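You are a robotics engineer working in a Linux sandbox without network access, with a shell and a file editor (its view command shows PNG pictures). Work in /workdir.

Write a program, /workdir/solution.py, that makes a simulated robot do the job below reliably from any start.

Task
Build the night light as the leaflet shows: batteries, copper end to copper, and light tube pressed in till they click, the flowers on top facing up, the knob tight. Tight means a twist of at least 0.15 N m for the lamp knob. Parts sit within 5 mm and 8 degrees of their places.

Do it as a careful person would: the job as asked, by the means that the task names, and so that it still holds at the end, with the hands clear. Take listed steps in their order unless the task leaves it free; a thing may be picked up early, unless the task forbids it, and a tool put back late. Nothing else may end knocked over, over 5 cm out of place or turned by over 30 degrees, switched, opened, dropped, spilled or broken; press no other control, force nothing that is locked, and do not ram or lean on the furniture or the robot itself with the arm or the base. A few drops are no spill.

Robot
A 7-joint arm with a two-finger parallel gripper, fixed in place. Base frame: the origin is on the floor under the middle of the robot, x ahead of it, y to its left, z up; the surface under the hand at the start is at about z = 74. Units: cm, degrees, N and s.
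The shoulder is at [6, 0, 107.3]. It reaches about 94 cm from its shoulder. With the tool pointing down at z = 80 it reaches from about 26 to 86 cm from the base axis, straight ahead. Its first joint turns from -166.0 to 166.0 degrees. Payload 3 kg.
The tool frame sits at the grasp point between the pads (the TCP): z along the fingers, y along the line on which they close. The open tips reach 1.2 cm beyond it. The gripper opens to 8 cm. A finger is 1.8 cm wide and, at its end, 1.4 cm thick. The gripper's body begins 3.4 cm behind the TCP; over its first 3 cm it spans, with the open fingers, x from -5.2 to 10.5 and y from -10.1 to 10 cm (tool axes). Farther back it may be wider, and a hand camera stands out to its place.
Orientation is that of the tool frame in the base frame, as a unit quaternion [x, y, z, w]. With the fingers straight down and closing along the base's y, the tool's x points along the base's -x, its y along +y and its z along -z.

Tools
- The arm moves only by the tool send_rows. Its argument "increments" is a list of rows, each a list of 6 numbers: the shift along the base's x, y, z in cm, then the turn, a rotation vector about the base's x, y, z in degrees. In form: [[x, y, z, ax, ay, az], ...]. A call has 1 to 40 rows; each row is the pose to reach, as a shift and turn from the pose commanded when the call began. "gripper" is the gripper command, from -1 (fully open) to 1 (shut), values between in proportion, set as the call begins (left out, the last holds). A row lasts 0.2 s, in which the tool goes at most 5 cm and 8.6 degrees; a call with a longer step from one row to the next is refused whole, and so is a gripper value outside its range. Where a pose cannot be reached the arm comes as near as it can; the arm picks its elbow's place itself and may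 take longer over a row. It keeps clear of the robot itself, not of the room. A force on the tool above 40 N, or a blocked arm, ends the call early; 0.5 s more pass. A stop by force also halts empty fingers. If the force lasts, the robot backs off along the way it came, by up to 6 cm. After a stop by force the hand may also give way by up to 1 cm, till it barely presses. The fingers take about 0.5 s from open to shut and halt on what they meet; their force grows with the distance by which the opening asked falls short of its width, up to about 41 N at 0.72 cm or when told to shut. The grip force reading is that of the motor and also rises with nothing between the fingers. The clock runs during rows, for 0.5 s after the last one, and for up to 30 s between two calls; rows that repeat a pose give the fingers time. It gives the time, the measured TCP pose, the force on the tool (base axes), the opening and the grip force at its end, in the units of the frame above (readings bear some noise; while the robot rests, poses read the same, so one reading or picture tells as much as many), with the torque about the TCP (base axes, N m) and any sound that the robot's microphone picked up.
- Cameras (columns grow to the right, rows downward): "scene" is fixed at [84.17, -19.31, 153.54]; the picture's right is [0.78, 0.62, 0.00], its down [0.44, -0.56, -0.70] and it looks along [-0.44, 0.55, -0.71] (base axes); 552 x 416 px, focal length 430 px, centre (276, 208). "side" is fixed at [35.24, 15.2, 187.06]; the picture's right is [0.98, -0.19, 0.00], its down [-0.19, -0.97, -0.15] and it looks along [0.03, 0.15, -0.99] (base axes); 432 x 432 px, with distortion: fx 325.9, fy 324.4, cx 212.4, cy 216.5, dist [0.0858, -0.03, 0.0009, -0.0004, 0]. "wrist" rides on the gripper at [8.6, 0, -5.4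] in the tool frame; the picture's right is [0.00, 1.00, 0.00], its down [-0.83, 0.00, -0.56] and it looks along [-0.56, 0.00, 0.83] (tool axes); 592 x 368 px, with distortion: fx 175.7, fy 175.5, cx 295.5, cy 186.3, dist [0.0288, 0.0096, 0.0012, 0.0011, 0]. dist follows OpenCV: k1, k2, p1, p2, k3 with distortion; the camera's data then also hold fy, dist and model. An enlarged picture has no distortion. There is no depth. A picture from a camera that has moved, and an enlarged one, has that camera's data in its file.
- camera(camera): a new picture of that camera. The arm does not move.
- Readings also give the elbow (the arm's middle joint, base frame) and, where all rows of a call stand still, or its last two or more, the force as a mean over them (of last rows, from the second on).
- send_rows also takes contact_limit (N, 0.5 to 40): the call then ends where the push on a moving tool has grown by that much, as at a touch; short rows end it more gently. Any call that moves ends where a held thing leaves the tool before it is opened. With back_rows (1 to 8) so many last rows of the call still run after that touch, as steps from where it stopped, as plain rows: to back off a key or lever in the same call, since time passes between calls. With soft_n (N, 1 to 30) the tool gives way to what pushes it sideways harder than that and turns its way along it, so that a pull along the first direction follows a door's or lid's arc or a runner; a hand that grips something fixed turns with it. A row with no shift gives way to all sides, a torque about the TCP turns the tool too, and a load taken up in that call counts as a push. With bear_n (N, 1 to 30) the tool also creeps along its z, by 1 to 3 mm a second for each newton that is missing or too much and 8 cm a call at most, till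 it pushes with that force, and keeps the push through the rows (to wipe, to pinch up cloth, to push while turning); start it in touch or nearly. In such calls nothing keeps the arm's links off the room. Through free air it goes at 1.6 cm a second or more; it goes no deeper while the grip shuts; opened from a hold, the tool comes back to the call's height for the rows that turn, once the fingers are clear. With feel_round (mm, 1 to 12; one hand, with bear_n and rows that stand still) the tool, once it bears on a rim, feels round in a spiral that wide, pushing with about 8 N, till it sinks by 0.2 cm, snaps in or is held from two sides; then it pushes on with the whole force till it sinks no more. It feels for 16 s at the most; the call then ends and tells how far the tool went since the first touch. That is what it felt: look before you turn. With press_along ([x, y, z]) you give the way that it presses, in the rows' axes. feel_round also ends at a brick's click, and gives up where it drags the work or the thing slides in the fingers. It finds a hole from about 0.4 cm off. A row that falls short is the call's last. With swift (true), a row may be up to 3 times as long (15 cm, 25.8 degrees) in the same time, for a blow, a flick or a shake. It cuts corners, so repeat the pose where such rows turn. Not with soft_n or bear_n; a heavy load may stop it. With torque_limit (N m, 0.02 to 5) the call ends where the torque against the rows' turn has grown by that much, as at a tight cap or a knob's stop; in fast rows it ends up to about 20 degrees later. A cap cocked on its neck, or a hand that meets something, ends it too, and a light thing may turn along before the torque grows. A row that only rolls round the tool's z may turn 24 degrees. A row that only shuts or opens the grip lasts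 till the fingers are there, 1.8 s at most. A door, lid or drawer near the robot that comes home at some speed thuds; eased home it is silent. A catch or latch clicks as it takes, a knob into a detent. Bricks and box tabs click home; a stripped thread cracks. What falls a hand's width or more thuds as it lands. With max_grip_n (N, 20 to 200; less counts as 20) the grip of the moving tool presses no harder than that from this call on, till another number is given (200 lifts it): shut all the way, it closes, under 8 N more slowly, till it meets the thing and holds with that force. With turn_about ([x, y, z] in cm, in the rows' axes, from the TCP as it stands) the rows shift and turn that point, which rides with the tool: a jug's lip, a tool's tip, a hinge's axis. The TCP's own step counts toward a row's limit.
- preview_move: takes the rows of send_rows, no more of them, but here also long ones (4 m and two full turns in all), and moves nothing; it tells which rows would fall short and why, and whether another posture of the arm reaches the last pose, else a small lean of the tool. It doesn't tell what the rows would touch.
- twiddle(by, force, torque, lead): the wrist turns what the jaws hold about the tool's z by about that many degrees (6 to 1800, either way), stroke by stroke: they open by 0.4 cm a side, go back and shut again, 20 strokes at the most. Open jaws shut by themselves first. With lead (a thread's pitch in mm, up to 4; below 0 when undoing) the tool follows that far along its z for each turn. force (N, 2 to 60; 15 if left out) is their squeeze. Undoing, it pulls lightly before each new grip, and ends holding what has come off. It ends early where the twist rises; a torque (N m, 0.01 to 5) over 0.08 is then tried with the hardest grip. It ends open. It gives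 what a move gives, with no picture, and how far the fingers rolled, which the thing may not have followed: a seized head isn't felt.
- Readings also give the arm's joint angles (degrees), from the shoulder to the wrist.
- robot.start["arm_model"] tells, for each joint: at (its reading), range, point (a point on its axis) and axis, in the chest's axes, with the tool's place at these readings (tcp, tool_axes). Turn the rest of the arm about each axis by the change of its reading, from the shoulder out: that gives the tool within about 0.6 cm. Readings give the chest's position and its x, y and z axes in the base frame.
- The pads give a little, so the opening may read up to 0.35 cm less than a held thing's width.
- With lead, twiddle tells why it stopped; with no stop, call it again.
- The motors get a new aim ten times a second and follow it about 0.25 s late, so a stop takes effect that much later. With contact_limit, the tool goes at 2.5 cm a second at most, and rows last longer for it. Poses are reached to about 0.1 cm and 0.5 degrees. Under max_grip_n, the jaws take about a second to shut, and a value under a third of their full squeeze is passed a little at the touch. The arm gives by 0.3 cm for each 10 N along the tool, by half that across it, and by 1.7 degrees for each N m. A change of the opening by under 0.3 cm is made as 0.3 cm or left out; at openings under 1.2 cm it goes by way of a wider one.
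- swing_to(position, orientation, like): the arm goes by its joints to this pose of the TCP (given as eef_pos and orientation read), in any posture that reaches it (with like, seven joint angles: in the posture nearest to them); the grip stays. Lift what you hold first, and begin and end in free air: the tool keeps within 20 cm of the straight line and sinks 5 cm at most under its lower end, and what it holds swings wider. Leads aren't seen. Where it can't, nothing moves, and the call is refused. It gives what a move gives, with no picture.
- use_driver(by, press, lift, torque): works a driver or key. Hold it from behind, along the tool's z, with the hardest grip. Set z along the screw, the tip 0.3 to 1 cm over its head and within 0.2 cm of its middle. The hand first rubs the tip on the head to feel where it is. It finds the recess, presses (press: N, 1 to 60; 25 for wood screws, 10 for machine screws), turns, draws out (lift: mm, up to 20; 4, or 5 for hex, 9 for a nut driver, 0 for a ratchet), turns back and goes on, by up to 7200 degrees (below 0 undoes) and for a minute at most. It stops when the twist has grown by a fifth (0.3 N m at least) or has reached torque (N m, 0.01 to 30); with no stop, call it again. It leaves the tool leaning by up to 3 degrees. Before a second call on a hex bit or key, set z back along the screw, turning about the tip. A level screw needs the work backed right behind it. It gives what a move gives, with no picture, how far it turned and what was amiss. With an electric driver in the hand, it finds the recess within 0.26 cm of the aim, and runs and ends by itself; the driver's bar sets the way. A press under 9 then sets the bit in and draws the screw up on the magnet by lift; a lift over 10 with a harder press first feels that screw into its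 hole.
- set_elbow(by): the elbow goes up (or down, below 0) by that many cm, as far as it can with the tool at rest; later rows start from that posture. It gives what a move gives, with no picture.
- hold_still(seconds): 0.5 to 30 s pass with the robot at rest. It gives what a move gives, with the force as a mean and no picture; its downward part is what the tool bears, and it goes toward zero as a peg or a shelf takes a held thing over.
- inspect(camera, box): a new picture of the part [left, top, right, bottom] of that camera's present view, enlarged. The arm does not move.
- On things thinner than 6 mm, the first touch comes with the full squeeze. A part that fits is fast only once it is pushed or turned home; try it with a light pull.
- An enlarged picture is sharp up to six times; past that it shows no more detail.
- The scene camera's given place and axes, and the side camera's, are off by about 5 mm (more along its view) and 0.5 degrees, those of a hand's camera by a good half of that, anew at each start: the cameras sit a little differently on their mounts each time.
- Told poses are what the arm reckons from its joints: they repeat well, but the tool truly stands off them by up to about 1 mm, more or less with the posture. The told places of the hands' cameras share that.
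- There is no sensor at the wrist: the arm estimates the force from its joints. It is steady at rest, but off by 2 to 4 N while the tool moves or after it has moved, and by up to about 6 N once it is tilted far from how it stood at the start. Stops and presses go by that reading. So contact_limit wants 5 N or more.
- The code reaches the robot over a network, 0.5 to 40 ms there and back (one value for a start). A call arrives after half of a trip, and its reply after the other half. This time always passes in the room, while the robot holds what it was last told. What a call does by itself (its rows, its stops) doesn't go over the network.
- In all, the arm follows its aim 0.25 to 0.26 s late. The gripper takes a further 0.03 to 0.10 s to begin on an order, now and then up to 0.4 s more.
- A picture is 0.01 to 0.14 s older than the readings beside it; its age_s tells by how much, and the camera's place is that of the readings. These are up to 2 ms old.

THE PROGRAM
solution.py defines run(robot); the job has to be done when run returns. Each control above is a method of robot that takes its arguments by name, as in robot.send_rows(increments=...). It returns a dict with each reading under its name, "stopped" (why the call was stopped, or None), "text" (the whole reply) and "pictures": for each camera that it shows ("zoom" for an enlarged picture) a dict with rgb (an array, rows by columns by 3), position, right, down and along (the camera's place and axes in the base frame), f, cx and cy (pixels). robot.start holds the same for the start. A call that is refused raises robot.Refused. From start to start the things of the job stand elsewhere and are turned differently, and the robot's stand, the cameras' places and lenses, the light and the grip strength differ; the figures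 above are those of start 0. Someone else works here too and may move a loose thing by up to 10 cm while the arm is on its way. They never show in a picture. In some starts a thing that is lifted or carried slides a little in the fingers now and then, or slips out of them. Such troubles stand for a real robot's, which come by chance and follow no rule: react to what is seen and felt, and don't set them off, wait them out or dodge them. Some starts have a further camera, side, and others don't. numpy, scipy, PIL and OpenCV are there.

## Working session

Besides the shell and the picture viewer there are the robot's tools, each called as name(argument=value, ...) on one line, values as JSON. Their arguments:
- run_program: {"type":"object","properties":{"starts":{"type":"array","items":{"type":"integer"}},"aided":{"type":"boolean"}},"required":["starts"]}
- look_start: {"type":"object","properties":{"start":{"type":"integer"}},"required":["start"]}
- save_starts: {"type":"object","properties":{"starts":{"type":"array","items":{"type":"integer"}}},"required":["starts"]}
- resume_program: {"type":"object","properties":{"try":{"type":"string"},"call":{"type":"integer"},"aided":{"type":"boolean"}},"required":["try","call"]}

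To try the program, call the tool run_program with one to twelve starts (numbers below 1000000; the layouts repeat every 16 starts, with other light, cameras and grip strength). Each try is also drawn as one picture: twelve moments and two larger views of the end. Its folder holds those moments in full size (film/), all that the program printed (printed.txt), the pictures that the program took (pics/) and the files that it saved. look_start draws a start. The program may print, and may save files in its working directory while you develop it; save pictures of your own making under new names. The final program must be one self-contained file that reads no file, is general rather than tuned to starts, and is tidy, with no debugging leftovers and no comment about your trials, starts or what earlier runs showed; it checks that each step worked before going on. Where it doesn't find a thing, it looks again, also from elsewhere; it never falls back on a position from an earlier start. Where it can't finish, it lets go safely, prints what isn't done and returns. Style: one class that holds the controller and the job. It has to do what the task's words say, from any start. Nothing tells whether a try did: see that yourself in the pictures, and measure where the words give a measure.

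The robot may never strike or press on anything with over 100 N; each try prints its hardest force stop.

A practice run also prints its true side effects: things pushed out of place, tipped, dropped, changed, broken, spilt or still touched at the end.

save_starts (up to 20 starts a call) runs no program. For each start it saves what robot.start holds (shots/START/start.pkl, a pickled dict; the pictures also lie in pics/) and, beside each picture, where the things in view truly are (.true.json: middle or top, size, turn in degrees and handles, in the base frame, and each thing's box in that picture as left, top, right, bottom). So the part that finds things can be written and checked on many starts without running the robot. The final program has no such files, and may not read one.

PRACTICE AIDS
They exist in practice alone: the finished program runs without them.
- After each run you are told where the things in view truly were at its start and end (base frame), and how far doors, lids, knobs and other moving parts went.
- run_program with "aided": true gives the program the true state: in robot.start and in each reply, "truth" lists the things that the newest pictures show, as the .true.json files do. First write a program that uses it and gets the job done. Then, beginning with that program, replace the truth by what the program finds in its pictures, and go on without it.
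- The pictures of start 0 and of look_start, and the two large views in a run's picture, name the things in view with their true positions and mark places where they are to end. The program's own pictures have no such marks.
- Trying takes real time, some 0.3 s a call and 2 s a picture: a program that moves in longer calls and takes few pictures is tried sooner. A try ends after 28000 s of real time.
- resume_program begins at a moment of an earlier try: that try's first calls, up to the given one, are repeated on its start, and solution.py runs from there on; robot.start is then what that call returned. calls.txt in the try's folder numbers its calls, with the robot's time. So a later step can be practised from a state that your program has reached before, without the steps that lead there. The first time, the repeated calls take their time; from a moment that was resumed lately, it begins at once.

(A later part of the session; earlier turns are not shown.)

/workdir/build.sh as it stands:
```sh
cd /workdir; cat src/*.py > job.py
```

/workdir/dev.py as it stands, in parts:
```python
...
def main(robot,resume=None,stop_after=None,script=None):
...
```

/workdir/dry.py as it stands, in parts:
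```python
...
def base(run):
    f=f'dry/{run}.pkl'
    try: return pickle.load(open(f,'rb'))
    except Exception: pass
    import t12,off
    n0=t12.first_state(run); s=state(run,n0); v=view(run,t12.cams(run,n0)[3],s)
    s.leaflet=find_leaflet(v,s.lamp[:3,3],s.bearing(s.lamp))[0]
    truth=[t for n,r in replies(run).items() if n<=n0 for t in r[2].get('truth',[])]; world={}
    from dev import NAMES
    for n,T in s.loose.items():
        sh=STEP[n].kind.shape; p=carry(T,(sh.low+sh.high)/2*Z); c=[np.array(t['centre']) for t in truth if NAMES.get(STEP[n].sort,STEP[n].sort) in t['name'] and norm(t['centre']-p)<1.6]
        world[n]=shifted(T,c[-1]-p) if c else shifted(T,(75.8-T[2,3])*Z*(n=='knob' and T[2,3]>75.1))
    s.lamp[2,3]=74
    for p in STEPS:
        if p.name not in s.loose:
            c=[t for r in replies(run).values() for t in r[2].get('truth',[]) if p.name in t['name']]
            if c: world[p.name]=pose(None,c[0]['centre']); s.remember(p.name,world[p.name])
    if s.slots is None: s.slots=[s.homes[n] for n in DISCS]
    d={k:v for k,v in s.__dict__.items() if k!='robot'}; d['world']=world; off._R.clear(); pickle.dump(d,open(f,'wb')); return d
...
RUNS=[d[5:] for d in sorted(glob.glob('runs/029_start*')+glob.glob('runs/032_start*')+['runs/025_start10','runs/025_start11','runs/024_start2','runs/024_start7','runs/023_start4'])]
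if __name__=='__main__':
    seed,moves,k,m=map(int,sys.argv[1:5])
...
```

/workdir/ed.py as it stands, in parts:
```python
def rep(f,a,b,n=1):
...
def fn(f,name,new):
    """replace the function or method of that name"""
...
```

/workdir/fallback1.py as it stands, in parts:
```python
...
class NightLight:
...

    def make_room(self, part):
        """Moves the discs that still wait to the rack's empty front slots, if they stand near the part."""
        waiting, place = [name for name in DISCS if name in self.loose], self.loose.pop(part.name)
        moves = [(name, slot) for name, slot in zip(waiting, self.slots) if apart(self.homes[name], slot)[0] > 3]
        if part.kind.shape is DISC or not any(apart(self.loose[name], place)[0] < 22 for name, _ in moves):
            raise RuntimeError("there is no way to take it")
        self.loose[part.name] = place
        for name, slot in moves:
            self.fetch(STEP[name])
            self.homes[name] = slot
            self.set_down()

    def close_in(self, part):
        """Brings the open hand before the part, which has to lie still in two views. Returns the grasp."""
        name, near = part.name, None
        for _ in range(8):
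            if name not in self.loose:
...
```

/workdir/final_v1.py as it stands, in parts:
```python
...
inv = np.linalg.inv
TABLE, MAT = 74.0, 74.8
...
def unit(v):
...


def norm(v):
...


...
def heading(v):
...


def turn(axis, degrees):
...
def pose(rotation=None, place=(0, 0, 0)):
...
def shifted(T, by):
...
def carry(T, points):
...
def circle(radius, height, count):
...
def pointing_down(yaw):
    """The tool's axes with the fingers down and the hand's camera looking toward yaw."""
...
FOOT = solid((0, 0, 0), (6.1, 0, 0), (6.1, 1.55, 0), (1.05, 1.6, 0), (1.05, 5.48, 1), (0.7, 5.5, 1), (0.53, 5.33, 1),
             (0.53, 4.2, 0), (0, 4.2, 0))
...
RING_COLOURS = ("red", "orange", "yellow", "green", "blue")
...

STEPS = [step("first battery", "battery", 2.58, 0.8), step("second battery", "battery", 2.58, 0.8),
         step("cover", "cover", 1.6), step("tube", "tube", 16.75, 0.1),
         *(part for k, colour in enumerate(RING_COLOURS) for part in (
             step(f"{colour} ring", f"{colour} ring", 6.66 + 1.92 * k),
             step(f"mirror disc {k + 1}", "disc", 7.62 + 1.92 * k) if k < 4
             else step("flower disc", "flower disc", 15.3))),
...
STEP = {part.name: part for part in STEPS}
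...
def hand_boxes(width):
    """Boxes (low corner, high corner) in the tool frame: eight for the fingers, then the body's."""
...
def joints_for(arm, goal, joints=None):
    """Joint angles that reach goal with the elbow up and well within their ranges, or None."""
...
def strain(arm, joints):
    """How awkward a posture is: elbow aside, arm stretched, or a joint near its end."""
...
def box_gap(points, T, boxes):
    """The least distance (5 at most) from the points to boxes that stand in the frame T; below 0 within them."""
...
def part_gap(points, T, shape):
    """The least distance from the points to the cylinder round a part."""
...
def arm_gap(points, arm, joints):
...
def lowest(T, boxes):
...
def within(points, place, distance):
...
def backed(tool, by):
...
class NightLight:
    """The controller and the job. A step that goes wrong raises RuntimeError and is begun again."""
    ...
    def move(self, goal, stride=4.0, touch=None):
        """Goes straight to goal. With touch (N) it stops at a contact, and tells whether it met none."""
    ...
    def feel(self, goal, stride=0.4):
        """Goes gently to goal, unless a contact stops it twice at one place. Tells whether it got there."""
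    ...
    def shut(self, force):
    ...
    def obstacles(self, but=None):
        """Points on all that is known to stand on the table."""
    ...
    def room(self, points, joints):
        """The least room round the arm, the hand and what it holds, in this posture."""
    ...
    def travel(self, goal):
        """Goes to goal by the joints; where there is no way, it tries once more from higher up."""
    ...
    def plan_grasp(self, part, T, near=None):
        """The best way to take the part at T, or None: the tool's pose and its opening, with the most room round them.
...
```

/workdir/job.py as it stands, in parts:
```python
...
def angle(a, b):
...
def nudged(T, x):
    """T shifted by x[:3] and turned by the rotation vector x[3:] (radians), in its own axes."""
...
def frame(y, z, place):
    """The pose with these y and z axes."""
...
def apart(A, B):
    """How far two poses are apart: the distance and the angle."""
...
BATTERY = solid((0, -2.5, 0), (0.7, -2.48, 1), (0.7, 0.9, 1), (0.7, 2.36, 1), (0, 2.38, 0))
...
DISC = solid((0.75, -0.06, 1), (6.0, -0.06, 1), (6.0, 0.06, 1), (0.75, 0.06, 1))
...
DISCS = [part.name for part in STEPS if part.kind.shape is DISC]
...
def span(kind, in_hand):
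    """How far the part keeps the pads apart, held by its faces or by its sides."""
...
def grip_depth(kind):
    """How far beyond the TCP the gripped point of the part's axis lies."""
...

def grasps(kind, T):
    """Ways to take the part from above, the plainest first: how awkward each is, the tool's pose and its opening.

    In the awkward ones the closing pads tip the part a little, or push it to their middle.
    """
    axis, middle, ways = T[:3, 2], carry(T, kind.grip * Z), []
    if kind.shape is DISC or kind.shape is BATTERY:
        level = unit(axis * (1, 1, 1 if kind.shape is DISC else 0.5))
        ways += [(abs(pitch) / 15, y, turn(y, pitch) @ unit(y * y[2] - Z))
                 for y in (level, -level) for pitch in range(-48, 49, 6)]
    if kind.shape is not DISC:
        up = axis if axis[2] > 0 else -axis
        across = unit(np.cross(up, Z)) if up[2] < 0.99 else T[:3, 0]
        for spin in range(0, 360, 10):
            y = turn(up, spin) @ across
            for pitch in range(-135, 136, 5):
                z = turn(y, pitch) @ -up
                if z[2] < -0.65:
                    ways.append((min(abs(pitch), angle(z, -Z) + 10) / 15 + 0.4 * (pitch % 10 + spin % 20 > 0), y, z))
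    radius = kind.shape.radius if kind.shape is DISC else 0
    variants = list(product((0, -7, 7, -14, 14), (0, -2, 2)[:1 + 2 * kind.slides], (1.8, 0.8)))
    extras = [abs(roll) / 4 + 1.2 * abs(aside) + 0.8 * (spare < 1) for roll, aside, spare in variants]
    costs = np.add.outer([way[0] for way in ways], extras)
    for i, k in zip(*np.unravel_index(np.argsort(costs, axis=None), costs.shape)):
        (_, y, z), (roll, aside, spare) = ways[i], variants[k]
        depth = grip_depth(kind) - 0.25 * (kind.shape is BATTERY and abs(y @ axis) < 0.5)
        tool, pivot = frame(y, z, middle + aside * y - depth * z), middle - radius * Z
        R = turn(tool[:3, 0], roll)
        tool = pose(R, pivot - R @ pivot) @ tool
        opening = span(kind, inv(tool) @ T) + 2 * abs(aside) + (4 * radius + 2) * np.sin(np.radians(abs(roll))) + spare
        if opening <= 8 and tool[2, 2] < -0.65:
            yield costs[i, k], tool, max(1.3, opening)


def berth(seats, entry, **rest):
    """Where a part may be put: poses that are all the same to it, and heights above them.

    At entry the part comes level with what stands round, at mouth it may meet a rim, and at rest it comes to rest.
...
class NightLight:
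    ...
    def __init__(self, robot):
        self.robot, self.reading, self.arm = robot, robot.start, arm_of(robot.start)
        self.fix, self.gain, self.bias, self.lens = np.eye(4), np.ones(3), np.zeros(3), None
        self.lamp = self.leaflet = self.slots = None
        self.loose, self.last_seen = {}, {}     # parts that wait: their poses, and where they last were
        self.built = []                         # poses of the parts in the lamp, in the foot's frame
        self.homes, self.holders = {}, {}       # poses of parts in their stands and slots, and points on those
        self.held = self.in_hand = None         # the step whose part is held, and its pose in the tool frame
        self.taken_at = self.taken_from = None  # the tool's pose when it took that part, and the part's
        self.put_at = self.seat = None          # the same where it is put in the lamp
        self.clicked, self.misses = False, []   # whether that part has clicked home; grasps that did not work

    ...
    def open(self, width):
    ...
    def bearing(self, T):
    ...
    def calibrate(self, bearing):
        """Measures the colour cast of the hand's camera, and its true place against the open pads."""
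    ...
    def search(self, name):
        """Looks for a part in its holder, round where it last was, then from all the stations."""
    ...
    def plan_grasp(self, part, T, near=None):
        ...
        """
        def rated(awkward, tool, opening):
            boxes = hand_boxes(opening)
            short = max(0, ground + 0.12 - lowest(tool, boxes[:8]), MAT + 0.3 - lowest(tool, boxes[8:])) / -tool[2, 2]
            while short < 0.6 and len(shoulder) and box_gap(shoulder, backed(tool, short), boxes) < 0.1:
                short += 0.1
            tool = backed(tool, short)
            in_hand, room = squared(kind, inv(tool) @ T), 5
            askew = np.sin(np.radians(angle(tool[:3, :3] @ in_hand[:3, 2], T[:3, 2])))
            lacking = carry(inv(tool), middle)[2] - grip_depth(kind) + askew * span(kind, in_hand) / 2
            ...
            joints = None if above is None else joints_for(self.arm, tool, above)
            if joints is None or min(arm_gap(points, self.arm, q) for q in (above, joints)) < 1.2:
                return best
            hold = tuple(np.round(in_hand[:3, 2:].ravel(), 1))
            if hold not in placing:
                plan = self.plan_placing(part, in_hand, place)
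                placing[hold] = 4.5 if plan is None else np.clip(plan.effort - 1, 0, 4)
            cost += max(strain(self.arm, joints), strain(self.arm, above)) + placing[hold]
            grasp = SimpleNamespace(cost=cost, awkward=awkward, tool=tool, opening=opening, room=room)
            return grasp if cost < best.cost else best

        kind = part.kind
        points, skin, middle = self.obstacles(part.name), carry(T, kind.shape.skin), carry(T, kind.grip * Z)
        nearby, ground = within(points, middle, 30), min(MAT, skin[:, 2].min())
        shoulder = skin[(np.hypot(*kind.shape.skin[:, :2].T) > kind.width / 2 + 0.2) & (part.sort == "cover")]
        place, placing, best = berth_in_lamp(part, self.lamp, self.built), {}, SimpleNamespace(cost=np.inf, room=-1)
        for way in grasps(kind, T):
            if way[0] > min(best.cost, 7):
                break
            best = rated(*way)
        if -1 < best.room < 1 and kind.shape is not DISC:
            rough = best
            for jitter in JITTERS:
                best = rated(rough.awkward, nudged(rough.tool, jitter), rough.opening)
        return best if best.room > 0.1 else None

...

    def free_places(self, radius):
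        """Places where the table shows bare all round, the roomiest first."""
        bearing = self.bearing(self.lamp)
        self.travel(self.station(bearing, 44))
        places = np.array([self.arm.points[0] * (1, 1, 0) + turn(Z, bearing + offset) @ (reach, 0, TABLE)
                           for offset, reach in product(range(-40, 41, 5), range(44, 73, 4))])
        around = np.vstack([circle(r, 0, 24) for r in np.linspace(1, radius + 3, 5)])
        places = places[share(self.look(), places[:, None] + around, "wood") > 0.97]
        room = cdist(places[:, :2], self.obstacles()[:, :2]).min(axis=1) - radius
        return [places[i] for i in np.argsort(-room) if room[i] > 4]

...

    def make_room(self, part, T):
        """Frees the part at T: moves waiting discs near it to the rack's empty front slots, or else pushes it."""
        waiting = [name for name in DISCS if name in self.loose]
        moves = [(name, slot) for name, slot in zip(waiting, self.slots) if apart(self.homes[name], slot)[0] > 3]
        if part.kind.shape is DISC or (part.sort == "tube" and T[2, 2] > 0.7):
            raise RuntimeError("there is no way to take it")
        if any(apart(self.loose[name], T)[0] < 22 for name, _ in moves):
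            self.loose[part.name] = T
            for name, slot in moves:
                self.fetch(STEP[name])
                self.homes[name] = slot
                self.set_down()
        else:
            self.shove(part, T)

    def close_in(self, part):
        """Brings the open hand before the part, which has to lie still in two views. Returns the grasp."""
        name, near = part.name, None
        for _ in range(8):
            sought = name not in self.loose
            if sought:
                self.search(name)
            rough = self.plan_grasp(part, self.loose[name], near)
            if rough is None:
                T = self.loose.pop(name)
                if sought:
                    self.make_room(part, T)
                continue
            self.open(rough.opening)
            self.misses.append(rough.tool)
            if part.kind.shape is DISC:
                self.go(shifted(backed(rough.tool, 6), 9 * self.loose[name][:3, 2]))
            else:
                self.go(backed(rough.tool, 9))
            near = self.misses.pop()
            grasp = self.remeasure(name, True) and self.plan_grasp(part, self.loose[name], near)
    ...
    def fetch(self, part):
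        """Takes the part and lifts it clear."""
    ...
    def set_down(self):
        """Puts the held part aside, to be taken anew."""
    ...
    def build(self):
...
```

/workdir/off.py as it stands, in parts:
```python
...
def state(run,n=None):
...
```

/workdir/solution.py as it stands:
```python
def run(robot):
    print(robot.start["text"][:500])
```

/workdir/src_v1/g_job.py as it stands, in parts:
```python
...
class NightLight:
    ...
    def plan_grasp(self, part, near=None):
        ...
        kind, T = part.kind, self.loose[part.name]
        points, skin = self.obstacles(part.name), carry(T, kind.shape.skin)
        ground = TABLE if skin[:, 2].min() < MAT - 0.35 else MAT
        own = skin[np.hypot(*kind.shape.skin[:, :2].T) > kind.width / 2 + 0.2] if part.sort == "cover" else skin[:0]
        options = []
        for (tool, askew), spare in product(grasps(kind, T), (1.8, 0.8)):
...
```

View /workdir/a.png

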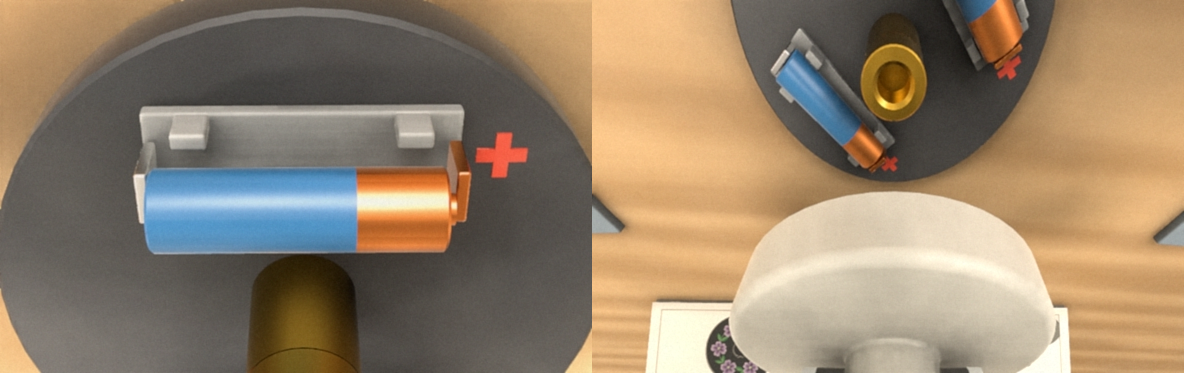

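resume_program(try="036_start122", call=128)

```text
start 122: the program ran to its end; ended at 146 s after 0 calls; force stops 1, the hardest at 40 N; side effects: none; picture: runs/039_start122/film.png
truly, at the start (base frame, cm): lamp foot middle [41.4, 46.6, 76.7], turned -160.0 degrees; battery cover middle [11.3, 82.3, 76.7], turned -147.0 degrees; red ring middle [80.9, 21.7, 75.7], turned 134.0 degrees; mirror disc middle [58.6, 7.0, 81.2], turned -45.0 degrees; orange ring middle [61.9, 45.6, 74.9], turned 37.0 degrees; mirror disc middle [62.6, 10.9, 81.2], turned -45.0 degrees; yellow ring middle [52.6, 15.2, 75.7], turned 80.0 degrees; mirror disc middle [66.6, 14.9, 81.2], turned -45.0 degrees; green ring middle [59.7, 1.3, 75.7], turned -13.0 degrees; mirror disc middle [70.5, 18.8, 81.2], turned -45.0 degrees; blue ring middle [47.0, 20.5, 75.7], turned 147.0 degrees; violet flower disc middle [74.5, 22.8, 81.2], turned -45.0 degrees; fibre washer middle [12.9, 67.5, 75.9], turned -50.0 degrees; lamp battery middle [4.9, 65.0, 75.5], turned -134.0 degrees; lamp battery middle [27.4, 60.3, 75.3], turned 34.0 degrees; light tube middle [20.8, 60.4, 81.3], turned -50.0 degrees
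truly, at the end (base frame, cm): lamp foot middle [41.4, 46.6, 76.7], turned -160.0 degrees; battery cover middle [11.3, 82.3, 76.7], turned -147.0 degrees; red ring middle [80.9, 21.7, 75.7], turned 134.0 degrees; mirror disc middle [58.6, 7.0, 81.2], turned -45.0 degrees; orange ring middle [61.9, 45.6, 74.9], turned 37.0 degrees; mirror disc middle [62.6, 10.9, 81.2], turned -45.0 degrees; yellow ring middle [52.6, 15.2, 75.7], turned 80.0 degrees; mirror disc middle [66.6, 14.9, 81.2], turned -45.0 degrees; green ring middle [59.7, 1.3, 75.7], turned -13.0 degrees; mirror disc middle [70.5, 18.8, 81.2], turned -45.0 degrees; blue ring middle [47.0, 20.5, 75.7], turned 147.0 degrees; violet flower disc middle [74.5, 22.8, 81.2], turned -45.0 degrees; fibre washer middle [12.9, 67.5, 75.9], turned -50.0 degrees; lamp battery middle [38.3, 45.5, 76.7], turned -161.0 degrees; lamp battery middle [44.5, 47.7, 76.6], turned -162.0 degrees; light tube middle [20.8, 60.4, 81.3], turned -50.0 degrees
time: 146.3
eef_pos: [38.19, 45.63, 83.93]
orientation: [-0.169, 0.986, 0.003, 0.007]
force: [-0.4, 1.0, 0.0]
wrist_torque: [-0.17, -0.08, -0.09]
width: 0.0
finger_force: 18.5
joint angles: [53.6, 23.0, 1.2, 126.0, -1.5, 30.3, 36.4]
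elbow: [17.7, 16.1, 133.2]
joints allow a turn about the tool's z of: [120.0, -280.0]
chest position: [0.01, 0.0, 107.29]
chest axes: [[1.0, 0.0, 0.0], [0.0, 1.0, 0.0], [0.0, 0.0, 1.0]]
stops so far: 1, the hardest at 40 N
```

```bash
cd /workdir && awk '/=== do first/,/=== do tube/' runs/035_start90/log.txt | grep " -> p=\|inspect" | awk '{t=substr($2,3); k=($4=="inspect")?"i":(($4=="swing_to")?"S":"r"); if(k=="i") printf "i "; else {printf "%s%.1f ",k,t-p; p=t}}'; echo; awk '/=== do cover/,/=== do tube/' runs/035_start90/log.txt | grep " -> p=" | tail -10 | cut -c1-170
```

```text
r57.2 S6.4 i r2.4 r1.8 r0.8 i r0.9 r1.7 r1.5 r1.5 r0.7 S1.7 S4.8 i i r2.4 i i r1.3 r0.9 r1.9 r2.0 r1.9 r1.9 r0.7 r1.8 r1.1 i r0.9 r0.9 r1.1 r0.9 r0.9 r1.0 r0.9 r0.9 r0.7 r1.1 r0.9 r1.1 S6.1 S1.4 i r1.2 r1.2 i r0.9 r1.7 r1.4 r1.5 r0.7 S2.4 S2.4 i i r1.9 r1.0 r1.9 r1.9 r1.9 r1.9 r0.9 r1.1 i r0.9 r1.1 r1.2 r0.9 r0.9 r0.9 r0.9 r0.9 r0.7 r1.2 r0.9 r7.5 S3.2 S0.8 i r8.1 r1.3 r0.7 i r1.1 r1.7 r1.6 r1.5 r0.8 S3.3 i i r1.4 r0.9 r0.7 r0.7 r1.9 r2.0 r1.9 r1.9 r2.8 r0.9 r1.1 i 
 151 t=186.4 cpu=0.0 send_rows n=2 to=[0.04, -0.01, -2.89, 0.08, -0.01, 0.3] -> p=[41.13, 46.48, 84.8] F=[1.0, 0.5, 0.9] w=3.54  
 152 t=187.1 cpu=0.0 send_rows n=1 to=[-0.02, -0.12, -0.88, -0.18, 0.41, -0.09] -> p=[41.17, 46.26, 83.93] F=[2.5, 1.4, 0.8] w=3.54  
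 153 t=187.8 cpu=0.0 send_rows n=1 to=[-0.06, 0.1, -0.01, 0.17, -0.07, -0.07] -> p=[41.1, 46.4, 83.87] F=[1.7, 0.6, 0.4] w=3.54  
 154 t=189.7 cpu=0.0 send_rows n=7 to=[0.0, 0.0, -0.29, 0.0, 0.0, 0.0] -> p=[41.13, 46.39, 83.62] F=[1.8, 0.8, 0.7] w=3.54  
 155 t=191.7 cpu=0.0 send_rows n=7 to=[0.0, 0.0, -0.29, 0.0, 0.0, 0.0] -> p=[41.05, 46.4, 83.35] F=[2.4, 1.0, 1.1] w=3.54  
 156 t=193.6 cpu=0.0 send_rows n=7 to=[0.0, 0.0, -0.29, 0.0, 0.0, 0.0] -> p=[41.11, 46.35, 83.04] F=[2.4, 1.1, 0.0] w=3.54  
 157 t=195.5 cpu=0.0 send_rows n=7 to=[0.0, 0.0, -0.29, 0.0, 0.0, 0.0] -> p=[41.04, 46.43, 82.71] F=[2.1, 0.8, 0.3] w=3.54  
 158 t=198.3 cpu=0.0 send_rows n=10 to=[0.07, -0.07, -2.99, 0.18, -0.04, -0.22] contact_limit=6 -> p=[41.16, 46.31, 79.79] F=[0.4, 0.7, 1.7] w=3.54 stopped in row 10: the
 159 t=199.2 cpu=0.0 send_rows n=1 to=[0, 0, 0, 0, 0, 0] gripper=-0.16 -> p=[41.17, 46.31, 79.79] F=[0.4, 0.2, 1.3] w=4.63  
 160 t=200.3 cpu=0.0 send_rows n=3 to=[0.0, 0.0, 4.22, 0.0, 0.0, 0.0] -> p=[41.18, 46.31, 84.03] F=[0.6, 0.5, 1.1] w=4.63  
```

```bash
cd /workdir && cat > presses.py <<'EOF'
import glob,re,sys
for f in sorted(glob.glob(f'runs/{sys.argv[1]}_start*/log.txt')):
    out=[];cur=[]
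    for l in open(f):
        if 'n=2 to=[0.0, 0.0, -0.25' in l:
            p=eval(re.search(r'p=(\[.*?\])',l)[1]); F=eval(re.search(r'F=(\[.*?\])',l)[1])
            cur.append(f"{F[2]:.0f}{'*' if 'snap' in l or 'click' in l else ''}"); z=p[2]
        elif cur and ' t=' in l[:8]: out.append(' '.join(cur)+f' @{z:.2f}'); cur=[]
    print(f[9:16],' | '.join(out))
EOF
python3 presses.py 035; python3 presses.py 034
```

```text
start80 1 2 6 7 10* @78.58 | 2 5 8 8 9* @78.58 | 11 14 16* @88.34
start81 2 4 7 8 9* @78.55 | 2 5 8 7 8* @78.47 | 4 8 11 14 17* @88.24
start83 1 3 6 6 8* @78.50 | 0 3 6 6 6* @78.54 | 7 11 15* @88.27
start84 -0 1 4 4 6* @78.50 | -1 1 4 4 3* @78.62 | 0 5 8 13 16* @88.17
start85 -0 2 5 8 6* @78.53 | 1 3 6 6* @78.60 | 2 7 11 14 19* @88.34
start86 1 4 7 8 8* @78.54 | 1 5 7 8 9* @78.54 | 4 8 12 16 20* @88.28
start88 1 4 6 7 8* @78.51 | 1 3 5 6 6* @78.55 | 3 7 10 14 17* @88.27
start90 4 6 9 12 9* @78.57 | 3 5 9 9 10* @78.54 | 6 10 13 18* @88.26
start92 2 4 7 7 7* @78.55 | 0 2 6 8 6* @78.53 | 5 8 12 16 18* @88.22
start93 -0 2 4 8 7* @78.51 | 0 4 7 7 7* @78.51 | 4 7 11 14 15* @88.23
start94 0 2 5 6 5* @78.56 | 1 3 6 6 9* @78.51 | 7 12 15 18* @88.25
start95 1 2 5 6 6* @78.52 | -1 2 4 5 5* @78.56 | 6 10 15 16* @88.27
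start62 -2 0 5 6 7* @78.49 | 0 2 6 6 8* @78.50 | 6 10 15 19* @88.22
start63 -0 2 5 8 5* @78.60 | -0 3 6 8 6* @78.59 | 8 11 15* @88.32
start65 0 2 4 7 7* @78.57 | 1 4 6 8 7* @78.59 | 3 7 10 15 15* @88.30
start66 -0 2 4 6 4* @78.57 | -0 2 4 6 5* @78.66 | 3 7 12 15 19* @88.28
start67 0 2 6 6 6* @78.53 | -0 2 5 5* @78.61 | 4 9 13 17* @88.33
start70 1 4 6 6 8* @78.51 | 1 4 8 7* @78.66 | 7 10 15 17* @88.27
start71 0 2 6 5 6* @78.52 | 0 1 4 7 6* @78.58 | 3 8 12 16* @88.28
start72 2 4 6 8 9* @78.51 | 1 5 8 8 11* @78.55 | 4 8 14 17 21* @88.31
start73 -2 2 4 4* @78.61 | -2 0 2 5 4* @78.53 | 4 8 11 15 16* @88.25
start74 0 3 6 8 15 19 25 @78.75 | 1 1 5 7 8* @78.62 | 0 2 6 7* @78.62 | 4 10 13 18* @88.27
start75 -0 2 5 5 7* @78.51 | -1 2 4 4 5* @78.51 | 2 7 11 13* @88.28
start77 0 2 4 6 7* @78.61 | -0 1 4 6 5* @78.74 | 2 5 10 14 17* @88.40
```

resume_program(try="036_start122", call=90)

```text
start 122: the program ran to its end; ended at 101 s after 0 calls; force stops 1, the hardest at 40 N; side effects: lamp cell1 is still touched; picture: runs/040_start122/film.png
truly, at the start (base frame, cm): lamp foot middle [41.4, 46.6, 76.7], turned -160.0 degrees; battery cover middle [11.3, 82.3, 76.7], turned -147.0 degrees; red ring middle [80.9, 21.7, 75.7], turned 134.0 degrees; mirror disc middle [58.6, 7.0, 81.2], turned -45.0 degrees; orange ring middle [61.9, 45.6, 74.9], turned 37.0 degrees; mirror disc middle [62.6, 10.9, 81.2], turned -45.0 degrees; yellow ring middle [52.6, 15.2, 75.7], turned 80.0 degrees; mirror disc middle [66.6, 14.9, 81.2], turned -45.0 degrees; green ring middle [59.7, 1.3, 75.7], turned -13.0 degrees; mirror disc middle [70.5, 18.8, 81.2], turned -45.0 degrees; blue ring middle [47.0, 20.5, 75.7], turned 147.0 degrees; violet flower disc middle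 [74.5, 22.8, 81.2], turned -45.0 degrees; fibre washer middle [12.9, 67.5, 75.9], turned -50.0 degrees; lamp battery middle [4.9, 65.0, 75.5], turned -134.0 degrees; lamp battery middle [27.4, 60.3, 75.3], turned 34.0 degrees; light tube middle [20.8, 60.4, 81.3], turned -50.0 degrees
truly, at the end (base frame, cm): lamp foot middle [41.4, 46.6, 76.7], turned -160.0 degrees; battery cover middle [11.3, 82.3, 76.7], turned -147.0 degrees; red ring middle [80.9, 21.7, 75.7], turned 134.0 degrees; mirror disc middle [58.6, 7.0, 81.2], turned -45.0 degrees; orange ring middle [61.9, 45.6, 74.9], turned 37.0 degrees; mirror disc middle [62.6, 10.9, 81.2], turned -45.0 degrees; yellow ring middle [52.6, 15.2, 75.7], turned 80.0 degrees; mirror disc middle [66.6, 14.9, 81.2], turned -45.0 degrees; green ring middle [59.7, 1.3, 75.7], turned -13.0 degrees; mirror disc middle [70.5, 18.8, 81.2], turned -45.0 degrees; blue ring middle [47.0, 20.5, 75.7], turned 147.0 degrees; violet flower disc middle [74.5, 22.8, 81.2], turned -45.0 degrees; fibre washer middle [12.9, 67.5, 75.9], turned -50.0 degrees; lamp battery middle [4.9, 65.0, 75.5], turned -134.0 degrees; lamp battery middle [44.5, 47.7, 76.6], turned -162.0 degrees; light tube middle [20.8, 60.4, 81.3], turned -50.0 degrees
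time: 100.8
eef_pos: [44.71, 47.84, 78.55]
orientation: [-0.171, 0.985, 0.0, -0.009]
force: [-1.2, 0.3, 0.5]
wrist_torque: [-0.09, -0.06, -0.03]
width: 0.0
finger_force: 0.1
joint angles: [49.7, 37.1, 1.2, 110.9, 0.0, 32.8, 31.0]
elbow: [22.4, 19.7, 127.5]
joints allow a turn about the tool's z of: [120.0, -270.0]
chest position: [0.01, 0.0, 107.29]
chest axes: [[1.0, 0.0, 0.0], [0.0, 1.0, 0.0], [0.0, 0.0, 1.0]]
heard: snap
stops so far: 1, the hardest at 40 N
stopped in row 2: the force on the
```

```bash
cd /workdir && cp final_v1.py solution.py && cp -r src src_bak_036 && ls dry/ | tr '\n' ' ' && python3 - <<'EOF'
from ed import rep,fn
fn('g_job','shove','''
    def plan_shove(self, part, T):
        """How the shut fingertips can push the part at T away from what hems it in: their pose and their way; or None."""
        points, boxes = self.obstacles(part.name), hand_boxes(0)
        place, skin = T[:3, 3], carry(T, part.kind.shape.skin)
        nearby = within(points, place, 32)
        ways = [way for way in circle(5, 0, 24)
                if all(part_gap(nearby, shifted(T, k * way), part.kind.shape) > 0.2 for k in (0.25, 0.5, 0.75, 1))]
        ways.sort(key=lambda way: norm(place + way - self.lamp[:3, 3]) / 4
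                  - cdist([place + way], nearby).min(initial=9))
        leans = [np.eye(3)] + [turn(axis, 30) for axis in circle(1, 0, 8)]
        for way, lean, yaw in product(ways, leans, (0, 180, 90, -90)):
            R = lean @ pointing_down(heading(way) + yaw)
            tips = place + unit(way) * (((skin - place) @ unit(way)).min() - 1.7 - 0.6 * (yaw % 180 > 0))
            tool = pose(R, tips - 1.2 * R[:, 2])
            tool = shifted(tool, (min(MAT, skin[:, 2].min()) + 0.35 - lowest(tool, boxes[:8])) * Z)
            down = [backed(tool, by) for by in (9, 4, 1.5, 0)]
            along = [shifted(tool, k * way) for k in (0.3, 0.6, 0.9, 1.15)]
            if (lowest(tool, boxes[8:]) < MAT + 0.3 or any(box_gap(nearby, stop, boxes) < 0.35 for stop in down + along)
                    or any(box_gap(skin, stop, boxes) < 0.2 for stop in down)):
                continue
            postures = [joints_for(self.arm, stop) for stop in (down[0], tool, along[-1])]
            if all(q is not None and strain(self.arm, q) < 2 and arm_gap(points, self.arm, q) > 1.2 for q in postures):
                return tool, 1.15 * way
        return None

    def shove(self, part, T):
        """Pushes the part at T to where it has more room."""
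        plan = self.plan_shove(part, T)
        if plan is None:
            raise RuntimeError("there is no way to take it")
        tool, way = plan
        self.loose[part.name] = T
        self.shut(200)
        self.travel(backed(tool, 9))
        self.last_seen[part.name] = shifted(self.loose.pop(part.name), 0.7 * way)
        if self.feel(tool):
            self.feel(shifted(tool, way), 0.3)
        self.move(backed(self.tool, 9), 2.0)
''')
EOF
sh build.sh; cat > hem.py <<'EOF'
"""offline: parts that lie against something. hem.py kind seed count"""
from off import *
import time,os
def load(run):
    s=NightLight.__new__(NightLight); s.__dict__.update(pickle.load(open(f'dry/{run}.pkl','rb'))); s.loose={n:T for n,T in s.world.items()}; return s
RUNS=sorted(f[:-4] for f in os.listdir('dry'))
def case(kind,seed):
    rng=np.random.default_rng(seed)
    while True:
        run=rng.choice(RUNS); s=load(run)
        if len(s.loose)<16: continue
        name=rng.choice(['first battery','second battery']) if kind=='battery' else 'cover' if kind=='cover' else rng.choice([c+' ring' for c in RING_COLOURS])
        part=STEP[name]; k=[p.name for p in STEPS].index(name)
        for p in STEPS[:k]:
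            s.loose.pop(p.name); s.built.append(pose(turn(X,-90),(3.3*(1-2*len(s.built)),0,p.height)) if p.sort=='battery' else pose(None,p.height*Z))
        T0=s.loose.pop(name); pts=s.obstacles(); sh=part.kind.shape
        for _ in range(300):
            a=rng.uniform(0,360); p=T0[:3,3]+turn(Z,a)[:,0]*rng.uniform(3,13 if kind=='battery' else 10)
            R=turn(Z,rng.uniform(0,360))@(turn(Y,90) if kind=='battery' else np.eye(3)); T=pose(R,p)
            g=part_gap(pts,T,sh)
            if not .02<g<(.3 if kind=='battery' else 1.0): continue
            sk=carry(T,sh.skin)
            if any(part_gap(sk,P,STEP[n].kind.shape)<.01 for n,P in s.loose.items()) or part_gap(sk,s.lamp,FOOT)<.01: continue
            if any(cdist([p[:2]],h[:,:2]).min()<sh.radius+.1 for h in s.holders.values()): continue
            if carry(inv(s.leaflet),sk)[:,2].min()<0 and np.abs(carry(inv(s.leaflet),sk)[:,0]).min()<22: continue
            by=min([(cdist(sk,carry(P,STEP[n].kind.shape.skin)).min(),n) for n,P in s.loose.items()]+[(cdist(sk,h).min(),n+' holder') for n,h in s.holders.items()]+[(cdist(sk,carry(s.lamp,FOOT.skin)).min(),'foot')])
            s.loose[name]=T; return s,part,T,run,by[1] if by[0]<1.5 else 'leaflet'
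if __name__=='__main__':
    kind,seed,count=sys.argv[1],int(sys.argv[2]),int(sys.argv[3]); n=0
    for k in range(seed,seed+count):
        s,part,T,run,by=case(kind,k); t=time.process_time()
        if s.plan_grasp(part,T) is not None: continue
        t1=time.process_time(); p=s.plan_shove(part,T); n+=1
        print(k,run[9:],part.name,'by',by,'r %.0f'%norm(T[:2,3]),'SHOVE' if p else 'NONE','%.0f+%.0fs'%(t1-t,time.process_time()-t1),flush=True)
    print(n,'of',count,'not graspable')
EOF
export OMP_NUM_THREADS=1; timeout 550 python3 hem.py battery 0 90 > o1.txt 2>&1 & timeout 550 python3 hem.py ring 0 50 > o2.txt 2>&1; wait; cat o1.txt o2.txt
```

```text
023_start4.pkl 024_start2.pkl 024_start7.pkl 025_start10.pkl 025_start11.pkl 029_start32.pkl 029_start33.pkl 029_start35.pkl 029_start37.pkl 029_start38.pkl 029_start40.pkl 029_start41.pkl 029_start42.pkl 029_start44.pkl 029_start45.pkl 029_start46.pkl 029_start47.pkl 032_start48.pkl 032_start49.pkl 032_start50.pkl 032_start51.pkl 032_start52.pkl 032_start55.pkl 032_start56.pkl 032_start61.pkl 0 52 second battery by washer r 68 NONE 10+0s
9 40 second battery by tube holder r 64 SHOVE 9+0s
10 50 second battery by foot r 80 NONE 9+1s
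21 35 second battery by tube holder r 58 NONE 7+1s
22 50 first battery by second battery r 79 NONE 8+1s
28 47 second battery by washer r 66 SHOVE 5+0s
49 2 first battery by tube holder r 66 NONE 8+0s
69 2 second battery by foot r 70 SHOVE 7+0s
11 10 red ring by flower disc holder r 81 NONE 31+1s
25 42 red ring by flower disc holder r 80 NONE 26+2s
36 38 red ring by blue ring r 57 NONE 34+1s
44 47 red ring by blue ring r 67 NONE 41+0s
```

```bash
cd /workdir && cat > hemshow.py <<'EOF'
from hem import *
def tile(kind,k,plan=False):
    s,part,T,run,by=case(kind,k); im=np.full((300,300,3),255,'u1'); c=T[:2,3]
    px=lambda p:tuple(np.round((150+(p[0]-c[0])*9,150-(p[1]-c[1])*9)).astype(int).tolist())
    pts=s.obstacles(part.name)
    for p in pts[np.argsort(pts[:,2])]:
        h=np.clip((p[2]-74)/14,0,1); cv2.circle(im,px(p),1,(int(255*(1-h)),60,int(255*h)),-1)
    for p in carry(T,part.kind.shape.skin): cv2.circle(im,px(p),1,(0,170,0),-1)
    cv2.line(im,px(c),px(c-unit(c)*30),(180,180,180),1)
    if plan:
        p=s.plan_shove(part,T)
        if p: cv2.arrowedLine(im,px(carry(p[0],1.2*Z)),px(carry(p[0],1.2*Z)+p[1]),(0,0,0),2)
    cv2.putText(im,f'{kind} {k}',(4,14),0,.5,(0,0,0)); return im
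if __name__=='__main__':
    ims=[tile(a[0]=='b' and 'battery' or a[0]=='r' and 'ring' or 'cover',int(a[1:]),True) for a in sys.argv[1:]]
    ims+=[np.full((300,300,3),255,'u1')]*(-len(ims)%4)
    cv2.imwrite('a.png',np.vstack([np.hstack(ims[i:i+4]) for i in range(0,len(ims),4)]))
EOF
export OMP_NUM_THREADS=1; python3 hemshow.py b0 b10 b21 b22 b49 r11 r36 r44
```

```text
(no output)
```

View /workdir/a.png

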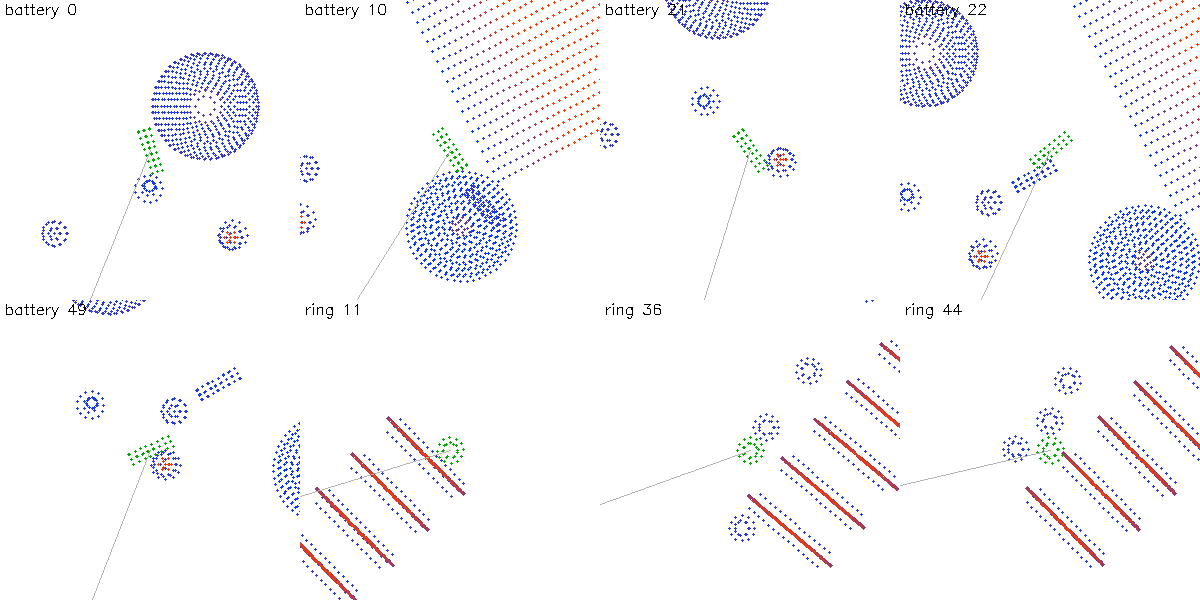

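```bash
cd /workdir && python3 - <<'EOF'
from ed import rep,fn
fn('f_plan','grasps','''
def grasps(kind, T):
    """Ways to take the part from above, plainest first: how awkward each is, the tool's pose and opening, the point held.

    In the awkward ones the closing pads tip the part a little, push it to their middle, or take a battery near one end.
    """
    axis, ways = T[:3, 2], []
    if kind.shape is DISC or kind.shape is BATTERY:
        level = unit(axis * (1, 1, 1 if kind.shape is DISC else 0.5))
        ways += [(abs(pitch) / 15, y, turn(y, pitch) @ unit(y * y[2] - Z), 0)
                 for y in (level, -level) for pitch in range(-48, 49, 6)]
    if kind.shape is not DISC:
        up = axis if axis[2] > 0 else -axis
        across = unit(np.cross(up, Z)) if up[2] < 0.99 else T[:3, 0]
        for spin, pitch in product(range(0, 360, 10), range(-135, 136, 5)):
            y, fine = turn(up, spin) @ across, pitch % 10 + spin % 20 > 0
            z = turn(y, pitch) @ -up
            if z[2] < -0.65:
                awkward = min(abs(pitch), angle(z, -Z) + 10) / 15 + 0.4 * fine
                ways.append((awkward, y, z, 0))
                if kind.shape is BATTERY and not fine:
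                    ways += [(awkward + 1, y, z, along) for along in (-2.3, -1.4, 1.4, 2.3)]
    radius = kind.shape.radius if kind.shape is DISC else 0
    variants = list(product((0, -7, 7, -14, 14), (0, -2, 2)[:1 + 2 * kind.slides], (1.8, 0.8)))
    extras = [abs(roll) / 4 + 1.2 * abs(aside) + 0.8 * (spare < 1) for roll, aside, spare in variants]
    costs = np.add.outer([way[0] for way in ways], extras)
    for i, k in zip(*np.unravel_index(np.argsort(costs, axis=None), costs.shape)):
        (_, y, z, along), (roll, aside, spare) = ways[i], variants[k]
        middle = carry(T, (kind.grip + along) * Z)
        depth = grip_depth(kind) - 0.25 * (kind.shape is BATTERY and abs(y @ axis) < 0.5)
        tool, pivot = frame(y, z, middle + aside * y - depth * z), middle - radius * Z
        R = turn(tool[:3, 0], roll)
        tool = pose(R, pivot - R @ pivot) @ tool
        opening = span(kind, inv(tool) @ T) + 2 * abs(aside) + (4 * radius + 2) * np.sin(np.radians(abs(roll))) + spare
        if opening <= 8 and tool[2, 2] < -0.65:
            yield costs[i, k], tool, max(1.3, opening), middle
''')
rep('f_plan',"Ways to take the part from above, plainest first: how awkward each is, the tool's pose and opening, the point held.","Ways to take the part from above, plainest first: each its awkwardness, tool pose, opening and gripped point.")
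rep('g_job','def rated(awkward, tool, opening):','def rated(awkward, tool, opening, middle):')
rep('g_job','SimpleNamespace(cost=cost, awkward=awkward, tool=tool, opening=opening, room=room)','SimpleNamespace(cost=cost, awkward=awkward, tool=tool, opening=opening, middle=middle, room=room)')
rep('g_job','''        points, skin, middle = self.obstacles(part.name), carry(T, kind.shape.skin), carry(T, kind.grip * Z)
        nearby, ground = within(points, middle, 30), min''','''        points, skin = self.obstacles(part.name), carry(T, kind.shape.skin)
        nearby, ground = within(points, carry(T, kind.grip * Z), 30), min''')
rep('g_job','nudged(rough.tool, jitter), rough.opening)','nudged(rough.tool, jitter), rough.opening, rough.middle)')
rep('g_job','''    def free_places(self''','''    def neighbour(self, part):
        """A part that lies close to this one and could be put elsewhere on the table, or None."""
        skin = carry(self.loose[part.name], part.kind.shape.skin)
        gaps = sorted((part_gap(skin, T, STEP[name].kind.shape), name) for name, T in self.loose.items()
                      if name != part.name and name not in self.holders)
        return next((STEP[name] for gap, name in gaps if gap < 3.5 and self.plan_grasp(STEP[name], self.loose[name])), None)

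    def free_places(self''')
fn('g_job','make_room','''
    def make_room(self, part):
        """Frees the part: moves waiting discs near it to the rack's empty front slots, or a neighbour, or pushes it."""
        T, waiting = self.loose[part.name], [name for name in DISCS if name in self.loose]
        moves = [(name, slot) for name, slot in zip(waiting, self.slots) if apart(self.homes[name], slot)[0] > 3]
        if part.kind.shape is not DISC and any(apart(self.loose[name], T)[0] < 22 for name, _ in moves):
            for name, slot in moves:
                self.fetch(STEP[name])
                self.homes[name] = slot
                self.set_down()
        elif other := self.neighbour(part):
            self.fetch(other)
            self.set_down()
        else:
            self.shove(part)
''')
fn('g_job','shove','''
    def shove(self, part):
        """Pushes the part to where it has more room."""
        T = self.loose.pop(part.name)
        stands = part.kind.shape is DISC or (part.sort == "tube" and T[2, 2] > 0.7)
        plan = None if stands else self.plan_shove(part, T)
        if plan is None:
            raise RuntimeError("there is no way to take it")
        tool, way = plan
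        self.loose[part.name] = T
        self.shut(200)
        self.travel(backed(tool, 9))
        self.last_seen[part.name] = shifted(self.loose.pop(part.name), 0.7 * way)
        if self.feel(tool):
            self.feel(shifted(tool, way), 0.3)
        self.move(backed(self.tool, 9), 2.0)
''')
rep('g_job','''                T = self.loose.pop(name)
                if sought:
                    self.make_room(part, T)
                continue''','''                if sought:
                    self.make_room(part)
                else:
                    del self.loose[name]
                continue''')
EOF
sh build.sh; sed -i 's/^        t1=time.process_time(); p=s.plan_shove(part,T); n+=1/        t1=time.process_time(); p=s.plan_shove(part,T); n+=1; o=s.neighbour(part); by+=" | neighbour "+str(o and o.name)/' hem.py
cat > hem2.py <<'EOF'
from hem import *
for a in sys.argv[1:]:
    s,part,T,run,by=case('battery' if a[0]=='b' else 'ring',int(a[1:])); t=time.process_time(); g=s.plan_grasp(part,T)
    if g: print(a,by,'cost %.1f awk %.1f room %.2f open %.1f'%(g.cost,g.awkward,g.room,g.opening),'along %.1f'%((g.middle-T[:3,3])@T[:3,2]),'z',g.tool[:3,2],'%.0fs'%(time.process_time()-t))
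    else:
        o=s.neighbour(part); r=None
        if o: s.loose.pop(o.name); r=s.plan_grasp(part,T) is not None
        print(a,by,'NONE; neighbour',o and o.name,'then',r)
s=load('029_start33'); part=STEP['second battery']; s.loose.pop('first battery'); s.built=[pose(turn(X,-90),(3.3,0,2.58))]
for yaw in(166,-14):
    T=pose(turn(Z,yaw)@turn(Y,90),(28.4,67.7,75.5)); g=s.plan_grasp(part,T); print('113',g and (round(g.cost,1),round(g.room,2),g.opening,g.tool[:3,2],(g.middle-T[:3,3])@T[:3,2]))
EOF
export OMP_NUM_THREADS=1; python3 hem2.py b0 b9 b10 b21 b22 b28 b49 b69 > o1.txt 2>&1 & python3 hem2.py r36 r44 > o2.txt 2>&1; wait; cat o1.txt; head -2 o2.txt
```

```text
b0 washer NONE; neighbour cover then True
b9 tube holder cost 9.4 awk 4.7 room 1.91 open 7.2 along 2.3 z [ 0.09 -0.15 -0.98] 12s
b10 foot NONE; neighbour None then None
b21 tube holder cost 9.4 awk 4.7 room 2.01 open 7.2 along 2.3 z [ 0.1  -0.14 -0.98] 11s
b22 second battery cost 6.9 awk 2.3 room 1.95 open 3.2 along -2.3 z [ 0.14  0.11 -0.98] 9s
b28 washer NONE; neighbour knob then False
b49 tube holder cost 11.5 awk 4.1 room 0.91 open 3.4 along 2.3 z [ 0.24  0.   -0.97] 12s
b69 foot NONE; neighbour None then None
113 (np.float64(9.7), 1.15, np.float64(3.2), array([-0.49,  0.12, -0.87]), np.float64(-2.3000000000000016))
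113 (np.float64(9.7), 1.15, np.float64(3.2), array([-0.49,  0.12, -0.87]), np.float64(2.3000000000000016))
r36 blue ring NONE; neighbour blue ring then True
r44 blue ring NONE; neighbour blue ring then True
```

```bash
cd /workdir && cat > solution.py <<'EOF'
import sys
sys.path.insert(0,'/workdir')
import dev
def script(s):
    s.reading=s.robot.start
    s.calibrate(s.bearing(s.lamp))
    s.build()
def run(robot):
    dev.main(robot,('035_start81',93),stop_after=2,script=script)
EOF
python3 -c "
from off import *
s=state('035_start81',93); print((s.lamp@s.built[0])[:3,3], s.loose['second battery'][:3,3])"
```

```text
[56.06 52.19 76.58] [25.12 74.47 75.64]
```

resume_program(try="036_start113", call=108, aided=true)

```text
start 113: the program ran to its end; ended at 249 s after 68 calls; force stops 0; side effects: none; picture: runs/041_start113/film.png
truly, at the start (base frame, cm): lamp foot middle [54.9, 55.3, 76.7], turned -71.0 degrees; battery cover middle [8.1, 77.9, 76.7], turned 46.0 degrees; red ring middle [62.4, 35.0, 75.4], turned 120.0 degrees; mirror disc middle [69.0, 12.8, 81.2], turned -41.0 degrees; orange ring middle [69.2, 53.1, 74.9], turned -43.0 degrees; mirror disc middle [72.6, 17.0, 81.2], turned -41.0 degrees; yellow ring middle [65.4, 23.3, 75.7], turned 92.0 degrees; mirror disc middle [76.3, 21.3, 81.2], turned -41.0 degrees; green ring middle [70.7, 30.8, 75.7], turned 116.0 degrees; mirror disc middle [79.9, 25.5, 81.2], turned -41.0 degrees; blue ring middle [66.8, 38.5, 75.7], turned 75.0 degrees; violet flower disc middle [83.5, 29.8, 81.2], turned -41.0 degrees; fibre washer middle [17.6, 71.7, 75.9], turned -41.0 degrees; lamp battery middle [34.4, 72.6, 75.5], turned -56.0 degrees; lamp battery middle [25.0, 74.5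, 75.5], turned -20.0 degrees; light tube middle [26.5, 65.9, 81.3], turned -41.0 degrees
truly, at the end (base frame, cm): lamp foot middle [54.9, 55.3, 76.7], turned -71.0 degrees; battery cover middle [8.1, 77.9, 76.7], turned 46.0 degrees; red ring middle [62.4, 35.0, 75.4], turned 120.0 degrees; mirror disc middle [69.0, 12.8, 81.2], turned -41.0 degrees; orange ring middle [69.2, 53.1, 74.9], turned -43.0 degrees; mirror disc middle [72.6, 17.0, 81.2], turned -41.0 degrees; yellow ring middle [65.4, 23.3, 75.7], turned 92.0 degrees; mirror disc middle [76.3, 21.3, 81.2], turned -41.0 degrees; green ring middle [70.7, 30.8, 75.7], turned 116.0 degrees; mirror disc middle [79.9, 25.5, 81.2], turned -41.0 degrees; blue ring middle [66.8, 38.5, 75.7], turned 75.0 degrees; violet flower disc middle [83.5, 29.8, 81.2], turned -41.0 degrees; fibre washer middle [17.6, 71.7, 75.9], turned -41.0 degrees; lamp battery middle [56.0, 52.2, 76.6], turned -71.0 degrees; lamp battery middle [53.9, 58.4, 76.6], turned 109.0 degrees; light tube middle [26.5, 65.9, 81.3], turned -41.0 degrees
second battery: it cannot be placed as it is held
stopped as asked
calls 161 time 248.8
```

```bash
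cd /workdir && python3 - <<'EOF'
from ed import rep,fn
fn('g_job','neighbour','''
    def neighbour(self, part):
        """A part that lies close to this one and could be put elsewhere on the table, or None."""
        skin = carry(self.loose[part.name], part.kind.shape.skin)
        gaps = [(part_gap(skin, T, STEP[name].kind.shape), name) for name, T in self.loose.items()
                if name not in (part.name, *self.holders, *self.cleared)]
        close = [STEP[name] for gap, name in sorted(gaps) if gap < 3.5]
        return next((other for other in close if self.plan_grasp(other, self.loose[other.name])), None)
''')
rep('g_job','''            self.fetch(other)
''','''            self.cleared.append(other.name)
            self.fetch(other)
''')
rep('g_job','''        self.built = []                         # poses of the parts in the lamp, in the foot's frame
''','''        self.built = []                         # poses of the parts in the lamp, in the foot's frame
        self.cleared = []                       # parts that were put out of another's way
''')
EOF
sh build.sh; sed -i 's/s.loose={n:T for n,T in s.world.items()}; return s/s.loose={n:T for n,T in s.world.items()}; s.cleared=[]; return s/' hem.py; sed -i 's/s.rng=np.random.default_rng(seed); s.robot=Fake(s);/s.rng=np.random.default_rng(seed); s.cleared=[]; s.robot=Fake(s);/' dry.py
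cat > solution.py <<'EOF'
import sys
sys.path.insert(0,'/workdir')
import dev, job
from job import *
PAIRS={'first battery':'knob','second battery':'cover','yellow ring':'blue ring'}
class D(dev.Dev):
    def plan_grasp(s,part,T,near=None):
        if part.name in PAIRS and PAIRS[part.name] not in s.cleared and PAIRS[part.name] in s.loose and not s.held and (part.name!='yellow ring'): return None
        return super().plan_grasp(part,T,near)
    def neighbour(s,part):
        return STEP[PAIRS[part.name]] if part.name in PAIRS else super().neighbour(part)
    def do(s,part):
        if part.name=='orange ring' and 'blue ring' not in s.cleared and 'blue ring' in s.loose:
            s.cleared.append('blue ring'); s.fetch(STEP['blue ring']); s.set_down()
        return super().do(part)
dev.Dev=D
def run(robot):
    dev.main(robot)
EOF
export OMP_NUM_THREADS=1; nohup python3 hem.py battery 100 200 > o1.txt 2>&1 &
```

```text
(no output)
```

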